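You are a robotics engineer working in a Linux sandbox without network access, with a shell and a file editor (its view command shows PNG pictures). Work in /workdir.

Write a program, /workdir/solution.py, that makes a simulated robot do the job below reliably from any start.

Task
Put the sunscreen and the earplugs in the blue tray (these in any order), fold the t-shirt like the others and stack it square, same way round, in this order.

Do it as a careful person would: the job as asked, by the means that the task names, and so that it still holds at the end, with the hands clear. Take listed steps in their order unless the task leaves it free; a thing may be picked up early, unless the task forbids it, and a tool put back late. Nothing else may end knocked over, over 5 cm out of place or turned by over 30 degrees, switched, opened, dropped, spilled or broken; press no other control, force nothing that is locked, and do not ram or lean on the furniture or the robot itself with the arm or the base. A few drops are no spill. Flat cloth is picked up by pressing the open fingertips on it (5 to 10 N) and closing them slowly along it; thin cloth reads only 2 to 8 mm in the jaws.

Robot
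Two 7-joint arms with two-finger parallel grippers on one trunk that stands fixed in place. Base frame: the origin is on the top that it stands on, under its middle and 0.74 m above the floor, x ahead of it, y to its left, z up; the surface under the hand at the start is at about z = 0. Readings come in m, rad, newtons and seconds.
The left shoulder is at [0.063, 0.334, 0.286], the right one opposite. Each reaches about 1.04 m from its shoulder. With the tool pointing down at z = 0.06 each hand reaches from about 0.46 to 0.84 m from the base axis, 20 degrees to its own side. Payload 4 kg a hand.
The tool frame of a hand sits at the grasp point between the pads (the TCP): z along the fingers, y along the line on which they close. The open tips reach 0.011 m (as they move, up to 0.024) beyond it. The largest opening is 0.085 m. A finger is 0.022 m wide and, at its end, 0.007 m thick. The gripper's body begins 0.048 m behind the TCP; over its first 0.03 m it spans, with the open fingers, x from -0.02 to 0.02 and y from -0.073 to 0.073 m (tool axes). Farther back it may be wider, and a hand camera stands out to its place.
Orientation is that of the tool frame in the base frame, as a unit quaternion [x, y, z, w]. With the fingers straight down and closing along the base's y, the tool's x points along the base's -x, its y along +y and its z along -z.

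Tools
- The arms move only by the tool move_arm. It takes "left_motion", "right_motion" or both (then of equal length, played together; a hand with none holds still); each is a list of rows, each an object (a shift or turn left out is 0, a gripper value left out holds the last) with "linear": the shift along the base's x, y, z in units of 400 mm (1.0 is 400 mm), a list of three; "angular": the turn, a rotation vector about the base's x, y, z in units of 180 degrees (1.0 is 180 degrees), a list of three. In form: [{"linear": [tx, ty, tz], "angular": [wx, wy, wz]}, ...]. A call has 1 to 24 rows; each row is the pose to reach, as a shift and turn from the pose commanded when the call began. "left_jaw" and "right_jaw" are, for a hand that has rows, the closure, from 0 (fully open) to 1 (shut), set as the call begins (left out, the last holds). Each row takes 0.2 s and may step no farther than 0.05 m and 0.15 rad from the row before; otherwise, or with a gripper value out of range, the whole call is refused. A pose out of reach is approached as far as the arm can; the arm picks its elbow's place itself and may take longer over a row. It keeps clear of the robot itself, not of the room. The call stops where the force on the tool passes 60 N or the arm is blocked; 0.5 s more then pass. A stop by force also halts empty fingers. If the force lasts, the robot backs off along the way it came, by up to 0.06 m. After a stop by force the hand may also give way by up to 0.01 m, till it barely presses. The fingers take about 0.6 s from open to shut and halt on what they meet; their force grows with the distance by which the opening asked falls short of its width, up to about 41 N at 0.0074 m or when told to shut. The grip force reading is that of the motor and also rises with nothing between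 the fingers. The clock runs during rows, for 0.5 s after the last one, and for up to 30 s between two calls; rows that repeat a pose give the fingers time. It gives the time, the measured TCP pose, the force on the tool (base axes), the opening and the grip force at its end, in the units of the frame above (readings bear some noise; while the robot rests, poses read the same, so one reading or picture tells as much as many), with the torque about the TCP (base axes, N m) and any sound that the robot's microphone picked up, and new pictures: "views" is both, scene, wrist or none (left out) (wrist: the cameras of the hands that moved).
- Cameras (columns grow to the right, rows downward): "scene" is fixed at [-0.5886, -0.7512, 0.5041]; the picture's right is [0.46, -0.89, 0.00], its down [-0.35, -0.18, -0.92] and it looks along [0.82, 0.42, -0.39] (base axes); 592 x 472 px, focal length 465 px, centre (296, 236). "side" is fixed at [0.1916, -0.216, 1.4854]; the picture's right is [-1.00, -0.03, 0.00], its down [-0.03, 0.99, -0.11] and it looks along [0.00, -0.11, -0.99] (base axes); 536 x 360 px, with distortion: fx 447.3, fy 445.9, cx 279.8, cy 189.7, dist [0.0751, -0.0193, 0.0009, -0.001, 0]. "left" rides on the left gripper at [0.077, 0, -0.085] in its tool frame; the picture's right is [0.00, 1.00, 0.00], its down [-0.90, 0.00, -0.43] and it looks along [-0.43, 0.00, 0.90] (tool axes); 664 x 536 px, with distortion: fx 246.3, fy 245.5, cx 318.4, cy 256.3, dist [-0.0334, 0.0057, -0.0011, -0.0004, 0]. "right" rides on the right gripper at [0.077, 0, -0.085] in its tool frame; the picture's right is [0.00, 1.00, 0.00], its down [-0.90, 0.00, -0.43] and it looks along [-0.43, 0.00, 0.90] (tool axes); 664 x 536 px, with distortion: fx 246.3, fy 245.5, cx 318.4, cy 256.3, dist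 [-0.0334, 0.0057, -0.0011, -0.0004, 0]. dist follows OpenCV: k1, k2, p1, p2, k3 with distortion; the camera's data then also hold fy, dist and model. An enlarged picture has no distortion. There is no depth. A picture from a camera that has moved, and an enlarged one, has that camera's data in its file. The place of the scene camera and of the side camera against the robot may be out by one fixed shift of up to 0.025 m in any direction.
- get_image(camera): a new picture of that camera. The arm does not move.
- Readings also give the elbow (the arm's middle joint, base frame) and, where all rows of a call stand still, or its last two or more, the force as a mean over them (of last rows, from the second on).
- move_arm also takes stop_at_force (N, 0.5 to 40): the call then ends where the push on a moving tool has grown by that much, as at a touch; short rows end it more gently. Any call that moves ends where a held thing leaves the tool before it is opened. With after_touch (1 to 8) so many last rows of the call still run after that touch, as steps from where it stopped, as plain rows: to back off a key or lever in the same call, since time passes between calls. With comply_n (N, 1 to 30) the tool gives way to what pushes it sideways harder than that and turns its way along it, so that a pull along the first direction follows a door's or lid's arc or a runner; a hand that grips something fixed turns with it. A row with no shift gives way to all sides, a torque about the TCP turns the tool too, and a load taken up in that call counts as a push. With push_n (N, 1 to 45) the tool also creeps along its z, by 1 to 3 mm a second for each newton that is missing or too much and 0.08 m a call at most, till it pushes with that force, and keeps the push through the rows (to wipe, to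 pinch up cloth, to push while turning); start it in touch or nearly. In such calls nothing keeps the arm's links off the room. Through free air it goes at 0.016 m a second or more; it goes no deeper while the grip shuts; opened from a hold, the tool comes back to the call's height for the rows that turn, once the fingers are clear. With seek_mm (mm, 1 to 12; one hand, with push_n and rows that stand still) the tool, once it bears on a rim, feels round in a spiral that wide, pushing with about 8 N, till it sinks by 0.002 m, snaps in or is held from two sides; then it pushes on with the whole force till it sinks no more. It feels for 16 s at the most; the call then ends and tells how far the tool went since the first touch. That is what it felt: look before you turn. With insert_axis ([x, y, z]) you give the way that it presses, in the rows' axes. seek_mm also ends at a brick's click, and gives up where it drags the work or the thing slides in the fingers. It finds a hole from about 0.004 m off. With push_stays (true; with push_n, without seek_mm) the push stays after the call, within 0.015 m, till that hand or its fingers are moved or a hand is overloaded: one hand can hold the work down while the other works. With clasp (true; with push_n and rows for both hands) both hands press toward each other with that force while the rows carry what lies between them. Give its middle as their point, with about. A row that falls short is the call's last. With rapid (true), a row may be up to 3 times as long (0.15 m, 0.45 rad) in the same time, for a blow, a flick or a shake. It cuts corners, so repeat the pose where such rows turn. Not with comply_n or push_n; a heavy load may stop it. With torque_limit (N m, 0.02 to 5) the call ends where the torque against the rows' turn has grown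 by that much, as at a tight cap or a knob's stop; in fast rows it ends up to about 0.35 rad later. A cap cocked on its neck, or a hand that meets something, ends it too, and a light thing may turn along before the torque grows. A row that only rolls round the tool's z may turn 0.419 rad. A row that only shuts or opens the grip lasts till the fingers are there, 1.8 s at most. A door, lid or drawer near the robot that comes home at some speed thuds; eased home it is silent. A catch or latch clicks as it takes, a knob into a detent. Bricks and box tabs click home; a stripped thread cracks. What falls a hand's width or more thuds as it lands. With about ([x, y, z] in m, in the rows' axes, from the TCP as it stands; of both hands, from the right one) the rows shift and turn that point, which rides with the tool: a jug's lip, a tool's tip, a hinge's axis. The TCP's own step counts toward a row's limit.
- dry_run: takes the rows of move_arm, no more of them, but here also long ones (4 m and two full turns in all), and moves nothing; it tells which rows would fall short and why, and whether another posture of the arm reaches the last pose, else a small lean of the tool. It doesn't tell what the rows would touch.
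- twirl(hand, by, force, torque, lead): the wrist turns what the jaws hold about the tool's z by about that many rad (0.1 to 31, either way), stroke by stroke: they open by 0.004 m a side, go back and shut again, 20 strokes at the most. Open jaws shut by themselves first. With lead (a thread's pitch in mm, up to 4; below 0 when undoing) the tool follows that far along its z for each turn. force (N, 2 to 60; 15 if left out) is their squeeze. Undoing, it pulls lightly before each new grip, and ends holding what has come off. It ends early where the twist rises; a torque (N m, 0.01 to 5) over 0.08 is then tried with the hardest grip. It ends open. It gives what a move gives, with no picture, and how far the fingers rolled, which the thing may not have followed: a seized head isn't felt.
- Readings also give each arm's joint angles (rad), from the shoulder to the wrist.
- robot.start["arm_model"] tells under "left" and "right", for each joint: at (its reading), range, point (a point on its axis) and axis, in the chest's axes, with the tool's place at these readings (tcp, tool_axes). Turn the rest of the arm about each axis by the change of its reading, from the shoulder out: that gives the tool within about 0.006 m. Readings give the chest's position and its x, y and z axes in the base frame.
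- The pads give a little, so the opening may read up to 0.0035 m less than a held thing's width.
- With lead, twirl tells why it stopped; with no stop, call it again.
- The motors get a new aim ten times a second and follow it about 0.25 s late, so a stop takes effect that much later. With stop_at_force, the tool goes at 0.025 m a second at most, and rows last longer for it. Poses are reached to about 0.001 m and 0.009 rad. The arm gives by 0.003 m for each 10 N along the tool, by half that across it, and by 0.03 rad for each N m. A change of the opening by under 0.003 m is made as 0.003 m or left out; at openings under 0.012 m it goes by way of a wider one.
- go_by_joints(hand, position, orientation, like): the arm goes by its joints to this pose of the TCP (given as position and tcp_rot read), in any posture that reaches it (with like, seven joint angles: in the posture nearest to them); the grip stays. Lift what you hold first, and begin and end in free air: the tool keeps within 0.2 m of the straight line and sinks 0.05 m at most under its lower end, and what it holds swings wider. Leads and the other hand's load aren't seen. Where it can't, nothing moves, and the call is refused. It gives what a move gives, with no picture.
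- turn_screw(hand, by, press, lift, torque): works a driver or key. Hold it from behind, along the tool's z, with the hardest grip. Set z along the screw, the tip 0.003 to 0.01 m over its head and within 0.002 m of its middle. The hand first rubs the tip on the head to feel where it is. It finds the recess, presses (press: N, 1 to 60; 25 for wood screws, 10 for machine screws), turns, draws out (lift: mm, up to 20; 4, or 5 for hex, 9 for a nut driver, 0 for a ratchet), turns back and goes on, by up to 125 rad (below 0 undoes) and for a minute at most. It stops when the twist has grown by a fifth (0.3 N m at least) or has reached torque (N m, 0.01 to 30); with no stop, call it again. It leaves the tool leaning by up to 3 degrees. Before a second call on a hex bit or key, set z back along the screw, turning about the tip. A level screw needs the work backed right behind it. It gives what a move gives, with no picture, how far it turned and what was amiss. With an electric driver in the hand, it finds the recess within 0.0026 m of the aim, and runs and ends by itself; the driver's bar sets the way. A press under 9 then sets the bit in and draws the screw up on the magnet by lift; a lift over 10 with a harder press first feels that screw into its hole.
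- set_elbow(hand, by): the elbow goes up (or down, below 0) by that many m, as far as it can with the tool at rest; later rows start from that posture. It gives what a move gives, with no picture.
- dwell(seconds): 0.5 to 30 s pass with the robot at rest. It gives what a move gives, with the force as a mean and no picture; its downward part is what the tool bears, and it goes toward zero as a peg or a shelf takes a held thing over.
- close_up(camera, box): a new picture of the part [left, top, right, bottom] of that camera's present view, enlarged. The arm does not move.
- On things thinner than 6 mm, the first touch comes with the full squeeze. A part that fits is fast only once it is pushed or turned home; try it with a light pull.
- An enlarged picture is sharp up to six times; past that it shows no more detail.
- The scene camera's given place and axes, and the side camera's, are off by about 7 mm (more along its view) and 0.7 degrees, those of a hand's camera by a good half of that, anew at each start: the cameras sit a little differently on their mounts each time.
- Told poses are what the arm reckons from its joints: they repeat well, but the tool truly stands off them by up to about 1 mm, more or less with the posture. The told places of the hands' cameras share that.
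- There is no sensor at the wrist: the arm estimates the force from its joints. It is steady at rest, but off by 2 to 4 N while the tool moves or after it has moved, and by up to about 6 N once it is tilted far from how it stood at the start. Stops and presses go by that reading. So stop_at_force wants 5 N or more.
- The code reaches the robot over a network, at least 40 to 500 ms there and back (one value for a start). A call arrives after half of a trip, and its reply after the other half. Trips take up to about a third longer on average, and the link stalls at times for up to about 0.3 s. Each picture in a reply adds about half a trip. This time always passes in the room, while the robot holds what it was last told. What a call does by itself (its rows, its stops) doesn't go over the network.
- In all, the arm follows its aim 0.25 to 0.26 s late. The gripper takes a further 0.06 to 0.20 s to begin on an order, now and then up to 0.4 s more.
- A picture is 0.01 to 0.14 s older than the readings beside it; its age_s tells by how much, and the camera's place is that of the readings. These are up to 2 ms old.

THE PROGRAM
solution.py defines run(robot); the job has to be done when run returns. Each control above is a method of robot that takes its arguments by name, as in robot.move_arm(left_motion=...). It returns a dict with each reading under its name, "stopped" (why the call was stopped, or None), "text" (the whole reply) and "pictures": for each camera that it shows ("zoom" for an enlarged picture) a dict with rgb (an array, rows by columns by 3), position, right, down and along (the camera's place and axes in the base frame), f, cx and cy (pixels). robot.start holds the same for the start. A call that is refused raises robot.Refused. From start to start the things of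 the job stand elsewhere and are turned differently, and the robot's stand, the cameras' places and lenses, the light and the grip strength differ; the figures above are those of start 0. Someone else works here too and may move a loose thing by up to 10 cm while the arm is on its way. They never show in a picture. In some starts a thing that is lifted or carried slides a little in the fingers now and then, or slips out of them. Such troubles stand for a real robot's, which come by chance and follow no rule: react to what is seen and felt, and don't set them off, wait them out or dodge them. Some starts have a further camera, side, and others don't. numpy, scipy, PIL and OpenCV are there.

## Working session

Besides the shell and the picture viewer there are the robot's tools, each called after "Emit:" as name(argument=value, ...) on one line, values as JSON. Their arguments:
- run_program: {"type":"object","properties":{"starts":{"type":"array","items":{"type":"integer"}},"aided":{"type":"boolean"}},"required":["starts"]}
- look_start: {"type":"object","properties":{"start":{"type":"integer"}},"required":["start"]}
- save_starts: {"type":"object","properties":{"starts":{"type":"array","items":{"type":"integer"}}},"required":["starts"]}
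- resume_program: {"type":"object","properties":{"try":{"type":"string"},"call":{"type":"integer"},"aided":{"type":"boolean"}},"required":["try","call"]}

Start 0 reads:
t: 0.0
left_position: [0.3727, -0.0507, 0.2735]
left_tcp_rot: [0.0, 1.0, 0.0, 0.0]
left_contact_force: [0.0, 0.0, 0.0]
left_moment: [0.0, 0.0, 0.0]
left_opening: 0.0853
left_gripper_force: 0.0
left_joint angles: [0.677, 0.489, -0.332, 1.351, 0.159, 1.326, 2.131]
left_elbow: [0.2162, 0.212, 0.658]
right_position: [0.4373, -0.4687, 0.2823]
right_tcp_rot: [0.0, 1.0, 0.0, 0.0]
right_contact_force: [0.0, 0.0, 0.0]
right_moment: [0.0, 0.0, 0.0]
right_opening: 0.0853
right_gripper_force: 0.0
right_joint angles: [0.225, 0.291, 0.768, 1.67, -0.211, 1.265, -2.557]
right_elbow: [0.184, -0.3089, 0.6882]
chest position: [-0.0001, 0.0001, 0.2859]
chest axes: [[1.0, 0.0004, 0.0], [-0.0004, 1.0, 0.0], [0.0, 0.0, 1.0]]
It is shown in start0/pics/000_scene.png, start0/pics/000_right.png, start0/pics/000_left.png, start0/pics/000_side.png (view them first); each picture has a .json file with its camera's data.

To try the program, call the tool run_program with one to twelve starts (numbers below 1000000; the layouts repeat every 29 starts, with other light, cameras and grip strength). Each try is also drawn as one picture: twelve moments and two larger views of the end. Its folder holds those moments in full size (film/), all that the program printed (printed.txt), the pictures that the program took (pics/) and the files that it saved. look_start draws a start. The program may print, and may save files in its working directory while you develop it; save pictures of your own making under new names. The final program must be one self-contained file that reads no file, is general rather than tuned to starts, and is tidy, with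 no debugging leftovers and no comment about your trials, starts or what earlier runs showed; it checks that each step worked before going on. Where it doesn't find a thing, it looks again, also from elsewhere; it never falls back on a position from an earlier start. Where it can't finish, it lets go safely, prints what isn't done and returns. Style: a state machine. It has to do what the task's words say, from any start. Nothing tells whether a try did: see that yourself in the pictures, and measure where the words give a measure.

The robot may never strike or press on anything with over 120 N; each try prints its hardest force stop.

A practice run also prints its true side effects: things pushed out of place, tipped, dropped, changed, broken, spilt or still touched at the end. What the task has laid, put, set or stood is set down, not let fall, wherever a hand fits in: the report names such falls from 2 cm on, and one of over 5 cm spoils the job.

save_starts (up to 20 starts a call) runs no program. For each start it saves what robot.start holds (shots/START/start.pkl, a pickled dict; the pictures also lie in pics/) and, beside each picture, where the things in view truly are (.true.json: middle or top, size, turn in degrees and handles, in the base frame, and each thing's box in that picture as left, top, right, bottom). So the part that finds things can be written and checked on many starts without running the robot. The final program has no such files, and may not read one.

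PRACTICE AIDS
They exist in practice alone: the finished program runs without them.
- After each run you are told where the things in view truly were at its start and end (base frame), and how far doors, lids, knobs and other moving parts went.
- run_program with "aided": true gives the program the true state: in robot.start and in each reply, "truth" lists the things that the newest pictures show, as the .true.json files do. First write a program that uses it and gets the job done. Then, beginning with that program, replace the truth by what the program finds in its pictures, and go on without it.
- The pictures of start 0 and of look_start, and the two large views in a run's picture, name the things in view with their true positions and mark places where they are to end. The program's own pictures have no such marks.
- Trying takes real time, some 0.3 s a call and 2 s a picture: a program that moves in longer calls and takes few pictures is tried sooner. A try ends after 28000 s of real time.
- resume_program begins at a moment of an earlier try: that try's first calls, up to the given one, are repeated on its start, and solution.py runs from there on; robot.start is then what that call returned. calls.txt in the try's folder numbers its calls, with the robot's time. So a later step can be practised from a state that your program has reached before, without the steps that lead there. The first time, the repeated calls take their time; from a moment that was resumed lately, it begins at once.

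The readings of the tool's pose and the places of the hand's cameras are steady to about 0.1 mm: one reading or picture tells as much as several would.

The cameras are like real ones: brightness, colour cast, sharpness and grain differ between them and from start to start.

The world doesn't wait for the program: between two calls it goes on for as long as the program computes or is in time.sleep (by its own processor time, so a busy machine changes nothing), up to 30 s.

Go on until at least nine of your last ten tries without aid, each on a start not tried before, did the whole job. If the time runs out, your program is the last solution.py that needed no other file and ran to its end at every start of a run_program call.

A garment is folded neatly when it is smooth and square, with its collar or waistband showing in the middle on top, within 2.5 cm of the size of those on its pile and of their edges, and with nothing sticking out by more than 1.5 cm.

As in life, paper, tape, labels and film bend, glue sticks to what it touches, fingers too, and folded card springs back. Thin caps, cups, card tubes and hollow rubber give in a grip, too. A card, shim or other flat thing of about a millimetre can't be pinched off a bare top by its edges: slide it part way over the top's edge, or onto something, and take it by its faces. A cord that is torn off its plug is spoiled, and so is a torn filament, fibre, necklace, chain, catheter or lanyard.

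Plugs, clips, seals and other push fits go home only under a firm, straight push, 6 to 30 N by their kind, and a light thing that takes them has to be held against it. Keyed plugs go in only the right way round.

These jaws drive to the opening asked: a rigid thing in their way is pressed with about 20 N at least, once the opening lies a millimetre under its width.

```bash
cd /workdir; ls -laR . | head -50; cat start0/pics/*.json; nproc; free -g; python3 -c "import cv2, scipy, numpy; print(cv2.__version__, scipy.__version__, numpy.__version__)"
```

```text
.:
total 16
drwxr-xr-x  4 agent agent 4096 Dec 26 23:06 .
drwxr-xr-x 22 root  root  4096 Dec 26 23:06 ..
drwxr-xr-x  2 agent agent 4096 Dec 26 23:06 pics
drwxr-xr-x  3 agent agent 4096 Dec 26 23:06 start0

./pics:
total 8
drwxr-xr-x 2 agent agent 4096 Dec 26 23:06 .
drwxr-xr-x 4 agent agent 4096 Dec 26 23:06 ..

./start0:
total 12
drwxr-xr-x 3 agent agent 4096 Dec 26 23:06 .
drwxr-xr-x 4 agent agent 4096 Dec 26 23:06 ..
drwxr-xr-x 2 agent agent 4096 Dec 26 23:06 pics

./start0/pics:
total 1588
drwxr-xr-x 2 agent agent   4096 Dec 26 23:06 .
drwxr-xr-x 3 agent agent   4096 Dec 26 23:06 ..
-rw-r--r-- 1 agent agent    273 Jan  1  1970 000_left.json
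-rw-r--r-- 1 agent agent 414344 Jan  1  1970 000_left.png
-rw-r--r-- 1 agent agent    276 Jan  1  1970 000_right.json
-rw-r--r-- 1 agent agent 525414 Jan  1  1970 000_right.png
-rw-r--r-- 1 agent agent    200 Jan  1  1970 000_scene.json
-rw-r--r-- 1 agent agent 410753 Jan  1  1970 000_scene.png
-rw-r--r-- 1 agent agent    276 Jan  1  1970 000_side.json
-rw-r--r-- 1 agent agent 238497 Jan  1  1970 000_side.png
{"position": [0.2965, -0.0505, 0.3587], "right": [-0.0014, 1.0, -0.0006], "down": [0.9022, 0.0014, 0.4314], "along": [0.4314, 0.0, -0.9022], "f": 246.3, "cx": 318.4, "cy": 256.3, "fy": 245.5, "dist": [-0.0334, 0.0057, -0.0011, -0.0004, 0], "model": "radial", "age_s": 0.03}{"position": [0.3611, -0.4699, 0.3672], "right": [-0.0013, 1.0, 0.0002], "down": [0.9022, 0.0011, 0.4315], "along": [0.4315, 0.0008, -0.9022], "f": 246.3, "cx": 318.4, "cy": 256.3, "fy": 245.5, "dist": [-0.0334, 0.0057, -0.0011, -0.0004, 0], "model": "radial", "age_s": 0.014}{"position": [-0.5886, -0.7512, 0.5041], "right": [0.4612, -0.8873, 0.0], "down": [-0.3475, -0.1806, -0.9201], "along": [0.8164, 0.4243, -0.3917], "f": 465.4, "cx": 296.0, "cy": 236.0, "age_s": 0.071}{"position": [0.1916, -0.216, 1.4854], "right": [-0.9996, -0.0297, 0.0], "down": [-0.0295, 0.9939, -0.1061], "along": [0.0031, -0.106, -0.9944], "f": 447.3, "cx": 279.8, "cy": 189.7, "fy": 445.9, "dist": [0.0751, -0.0193, 0.0009, -0.001, 0], "model": "radial", "age_s": 0.063}2
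               total        used        free      shared  buff/cache   available
Mem:               3           0           3           0           0           3
Swap:              0           0           0
4.12.0 1.16.1 2.3.5
```

View /workdir/start0/pics/000_scene.png

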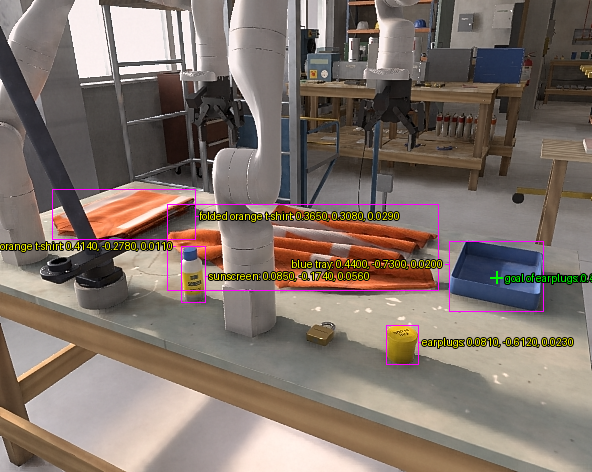

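View /workdir/start0/pics/000_side.png

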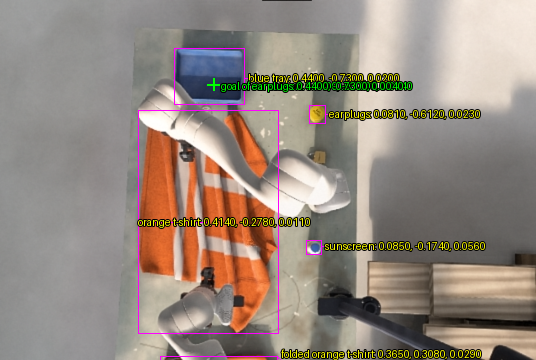

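View /workdir/start0/pics/000_left.png

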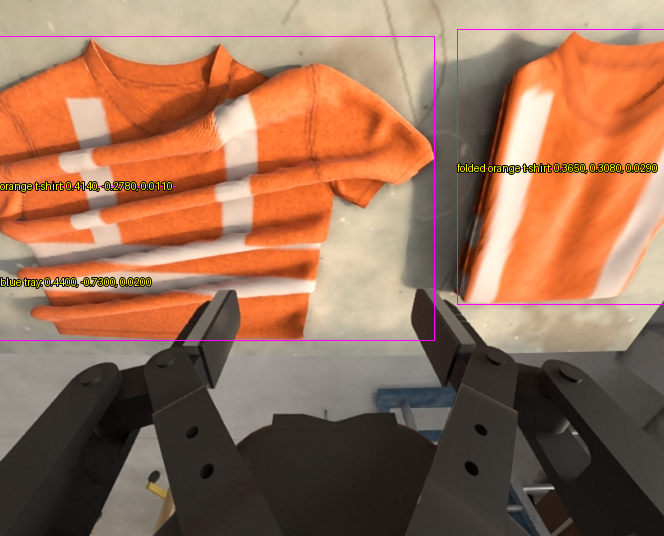

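View /workdir/start0/pics/000_right.png

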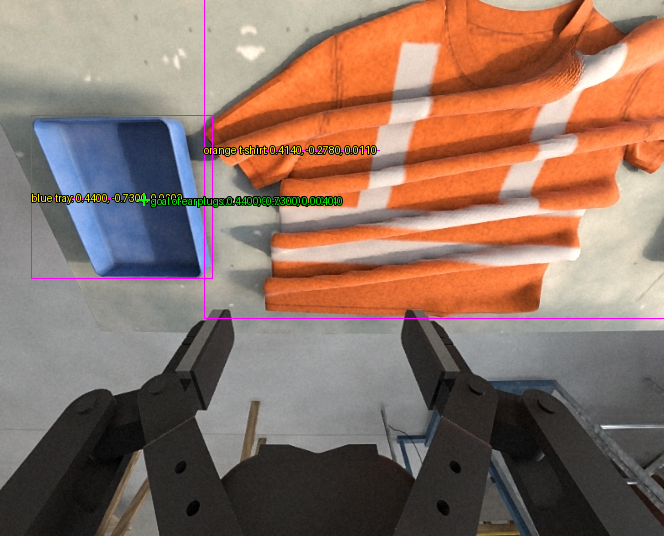

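Emit:
save_starts(starts=[0,1,2,3,4,5,6,7,8,9,10,11,12,13,14,15,16,17,18,19])

```text
shots/0: start.pkl, pics/000_scene.true.json, pics/000_right.true.json, pics/000_left.true.json, pics/000_side.true.json
shots/1: start.pkl, pics/000_scene.true.json, pics/000_right.true.json, pics/000_left.true.json, pics/000_side.true.json
shots/2: start.pkl, pics/000_scene.true.json, pics/000_right.true.json, pics/000_left.true.json, pics/000_side.true.json
shots/3: start.pkl, pics/000_scene.true.json, pics/000_right.true.json, pics/000_left.true.json, pics/000_side.true.json
shots/4: start.pkl, pics/000_scene.true.json, pics/000_right.true.json, pics/000_left.true.json, pics/000_side.true.json
shots/5: start.pkl, pics/000_scene.true.json, pics/000_right.true.json, pics/000_left.true.json, pics/000_side.true.json
shots/6: start.pkl, pics/000_scene.true.json, pics/000_right.true.json, pics/000_left.true.json, pics/000_side.true.json
shots/7: start.pkl, pics/000_scene.true.json, pics/000_right.true.json, pics/000_left.true.json, pics/000_side.true.json
shots/8: start.pkl, pics/000_scene.true.json, pics/000_right.true.json, pics/000_left.true.json, pics/000_side.true.json
shots/9: start.pkl, pics/000_scene.true.json, pics/000_right.true.json, pics/000_left.true.json, pics/000_side.true.json
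shots/10: start.pkl, pics/000_scene.true.json, pics/000_right.true.json, pics/000_left.true.json, pics/000_side.true.json
shots/11: start.pkl, pics/000_scene.true.json, pics/000_right.true.json, pics/000_left.true.json, pics/000_side.true.json
shots/12: start.pkl, pics/000_scene.true.json, pics/000_right.true.json, pics/000_left.true.json, pics/000_side.true.json
shots/13: start.pkl, pics/000_scene.true.json, pics/000_right.true.json, pics/000_left.true.json, pics/000_side.true.json
shots/14: start.pkl, pics/000_scene.true.json, pics/000_right.true.json, pics/000_left.true.json, pics/000_side.true.json
shots/15: start.pkl, pics/000_scene.true.json, pics/000_right.true.json, pics/000_left.true.json, pics/000_side.true.json
shots/16: start.pkl, pics/000_scene.true.json, pics/000_right.true.json, pics/000_left.true.json, pics/000_side.true.json
shots/17: start.pkl, pics/000_scene.true.json, pics/000_right.true.json, pics/000_left.true.json, pics/000_side.true.json
shots/18: start.pkl, pics/000_scene.true.json, pics/000_right.true.json, pics/000_left.true.json, pics/000_side.true.json
shots/19: start.pkl, pics/000_scene.true.json, pics/000_right.true.json, pics/000_left.true.json, pics/000_side.true.json
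```

Emit:
save_starts(starts=[20,21,22,23,24,25,26,27,28])

```text
shots/20: start.pkl, pics/000_scene.true.json, pics/000_right.true.json, pics/000_left.true.json, pics/000_side.true.json
shots/21: start.pkl, pics/000_scene.true.json, pics/000_right.true.json, pics/000_left.true.json, pics/000_side.true.json
shots/22: start.pkl, pics/000_scene.true.json, pics/000_right.true.json, pics/000_left.true.json, pics/000_side.true.json
shots/23: start.pkl, pics/000_scene.true.json, pics/000_right.true.json, pics/000_left.true.json, pics/000_side.true.json
shots/24: start.pkl, pics/000_scene.true.json, pics/000_right.true.json, pics/000_left.true.json, pics/000_side.true.json
shots/25: start.pkl, pics/000_scene.true.json, pics/000_right.true.json, pics/000_left.true.json, pics/000_side.true.json
shots/26: start.pkl, pics/000_scene.true.json, pics/000_right.true.json, pics/000_left.true.json, pics/000_side.true.json
shots/27: start.pkl, pics/000_scene.true.json, pics/000_right.true.json, pics/000_left.true.json, pics/000_side.true.json
shots/28: start.pkl, pics/000_scene.true.json, pics/000_right.true.json, pics/000_left.true.json, pics/000_side.true.json
```

```bash
cd /workdir; cat shots/0/pics/000_scene.true.json; echo; python3 -c "
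import pickle
s=pickle.load(open('shots/0/start.pkl','rb'))
for k,v in s.items():
    if k=='pictures':
        for c,p in v.items(): print(c,{a:(b.shape if hasattr(b,'shape') else b) for a,b in p.items()})
    else: print(k,repr(v))
"
```

```text
{"time_s": 0.0, "things": [{"name": "sunscreen", "centre": [0.085, -0.174, 0.056], "size": [0.042, 0.042, 0.112], "yaw": 50.0, "tilt": 0, "foot_top_z": [0.0, 0.112], "box": [181, 246, 205, 302]}, {"name": "blue tray", "top": [0.44, -0.73, 0.004], "size": [0.16, 0.21], "yaw": 90.0}, {"name": "earplugs", "centre": [0.081, -0.612, 0.023], "size": [0.051, 0.051, 0.046], "yaw": 139.0, "tilt": 0, "foot_top_z": [0.0, 0.046], "box": [386, 325, 418, 364]}, {"name": "orange t-shirt", "centre": [0.414, -0.278, 0.011], "corners": [[0.301, 0.089, 0.009], [0.337, -0.611, 0.002], [0.64, -0.563, 0.002], [0.625, -0.079, 0.026]], "top_z": 0.04, "own_corners": [[0.64, -0.563, 0.002], [0.62, -0.086, 0.001], [0.301, 0.089, 0.009], [0.329, -0.6, 0.001]], "lies_open": 0.65, "neck": [0.217, -0.243, 0.002], "box": [167, 204, 438, 290]}, {"name": "blue tray", "centre": [0.44, -0.73, 0.02], "size": [0.17, 0.22, 0.04], "yaw": 90.0, "tilt": 0, "foot_top_z": [0.0, 0.04], "box": [449, 241, 543, 311]}, {"name": "folded orange t-shirt", "centre": [0.365, 0.308, 0.029], "size": [0.286, 0.372, 0.02], "yaw": 92.0, "tilt": 0, "foot_top_z": [0.02, 0.039], "box": [52, 189, 195, 239]}]}
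stopped None
text 't: 0.0\nleft_position: [0.3727, -0.0507, 0.2735]\nleft_tcp_rot: [0.0, 1.0, 0.0, 0.0]\nleft_contact_force: [0.0, 0.0, 0.0]\nleft_moment: [0.0, 0.0, 0.0]\nleft_opening: 0.0853\nleft_gripper_force: 0.0\nleft_joint angles: [0.677, 0.489, -0.332, 1.351, 0.159, 1.326, 2.131]\nleft_elbow: [0.2162, 0.212, 0.658]\nright_position: [0.4373, -0.4687, 0.2823]\nright_tcp_rot: [0.0, 1.0, 0.0, 0.0]\nright_contact_force: [0.0, 0.0, 0.0]\nright_moment: [0.0, 0.0, 0.0]\nright_opening: 0.0853\nright_gripper_force: 0.0\nright_joint angles: [0.225, 0.291, 0.768, 1.67, -0.211, 1.265, -2.557]\nright_elbow: [0.184, -0.3089, 0.6882]\nchest position: [-0.0001, 0.0001, 0.2859]\nchest axes: [[1.0, 0.0004, 0.0], [-0.0004, 1.0, 0.0], [0.0, 0.0, 1.0]]'
t 0.0
left_position [0.3727, -0.0507, 0.2735]
left_tcp_rot [0.0, 1.0, 0.0, 0.0]
left_contact_force [0.0, 0.0, 0.0]
left_moment [0.0, 0.0, 0.0]
left_opening 0.0853
left_gripper_force 0.0
left_joint angles [0.677, 0.489, -0.332, 1.351, 0.159, 1.326, 2.131]
left_elbow [0.2162, 0.212, 0.658]
right_position [0.4373, -0.4687, 0.2823]
right_tcp_rot [0.0, 1.0, 0.0, 0.0]
right_contact_force [0.0, 0.0, 0.0]
right_moment [0.0, 0.0, 0.0]
right_opening 0.0853
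right_gripper_force 0.0
right_joint angles [0.225, 0.291, 0.768, 1.67, -0.211, 1.265, -2.557]
right_elbow [0.184, -0.3089, 0.6882]
chest position [-0.0001, 0.0001, 0.2859]
chest axes [[1.0, 0.0004, 0.0], [-0.0004, 1.0, 0.0], [0.0, 0.0, 1.0]]
scene {'position': (3,), 'right': (3,), 'down': (3,), 'along': (3,), 'f': 465.4, 'cx': 296.0, 'cy': 236.0, 'age_s': 0.071, 'rgb': (472, 592, 3)}
right {'position': (3,), 'right': (3,), 'down': (3,), 'along': (3,), 'f': 246.3, 'cx': 318.4, 'cy': 256.3, 'fy': 245.5, 'dist': (5,), 'model': 'radial', 'age_s': 0.014, 'rgb': (536, 664, 3)}
left {'position': (3,), 'right': (3,), 'down': (3,), 'along': (3,), 'f': 246.3, 'cx': 318.4, 'cy': 256.3, 'fy': 245.5, 'dist': (5,), 'model': 'radial', 'age_s': 0.03, 'rgb': (536, 664, 3)}
side {'position': (3,), 'right': (3,), 'down': (3,), 'along': (3,), 'f': 447.3, 'cx': 279.8, 'cy': 189.7, 'fy': 445.9, 'dist': (5,), 'model': 'radial', 'age_s': 0.063, 'rgb': (360, 536, 3)}
arm_model {'left': {'at': [0.67806, 0.48939, -0.33126, 1.35106, 0.15813, 1.32645, 2.13052], 'range': [[-3.05433, 3.05433], [-2.19911, 2.19911], [-3.05433, 3.05433], [0.03491, 2.53073], [-3.05433, 3.05433], [-2.04204, 2.04204], [-3.05433, 3.05433]], 'point': [[0.06, 0.33, -0.1283], [0.0634, 0.3342, 0.0], [0.1444, 0.2771, 0.1857], [0.2162, 0.2115, 0.3724], [0.3183, 0.0366, 0.323], [0.3728, -0.0507, 0.2975], [0.3726, -0.0508, 0.13]], 'axis': [[0.0, 0.0, -1.0], [0.6273, 0.7788, 0.0], [0.3661, -0.2949, 0.8826], [0.8168, 0.5564, -0.1529], [0.5151, -0.8225, -0.2414], [0.8475, 0.5308, -0.0002], [0.0002, -0.0006, -1.0]], 'slides': [False, False, False, False, False, False, False], 'tcp': [0.3727, -0.0509, -0.012], 'tool_axes': [[-1.0, 0.0003, -0.0002], [0.0003, 1.0, -0.0006], [0.0002, -0.0006, -1.0]]}, 'right': {'at': [0.22532, 0.29182, 0.76794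, 1.66958, -0.21171, 1.26571, -2.55621], 'range': [[-3.05433, 3.05433], [-2.19911, 2.19911], [-3.05433, 3.05433], [0.03491, 2.53073], [-3.05433, 3.05433], [-2.04204, 2.04204], [-3.05433, 3.05433]], 'point': [[0.06, -0.33, -0.1283], [0.0612, -0.3352, 0.0], [0.1216, -0.3279, 0.2015], [0.1837, -0.309, 0.4017], [0.3526, -0.4134, 0.3379], [0.4369, -0.4691, 0.3061], [0.437, -0.4688, 0.1386]], 'axis': [[0.0, 0.0, 1.0], [-0.2235, 0.9747, 0.0], [-0.2804, -0.0643, -0.9577], [0.4877, 0.8498, -0.1998], [-0.7951, 0.5269, 0.3003], [0.5526, 0.8335, 0.0005], [-0.0003, -0.0004, 1.0]], 'slides': [False, False, False, False, False, False, False], 'tcp': [0.4371, -0.4688, -0.0034], 'tool_axes': [[-1.0, 0.0, -0.0003], [0.0, 1.0, 0.0004], [0.0003, 0.0004, -1.0]]}}
```

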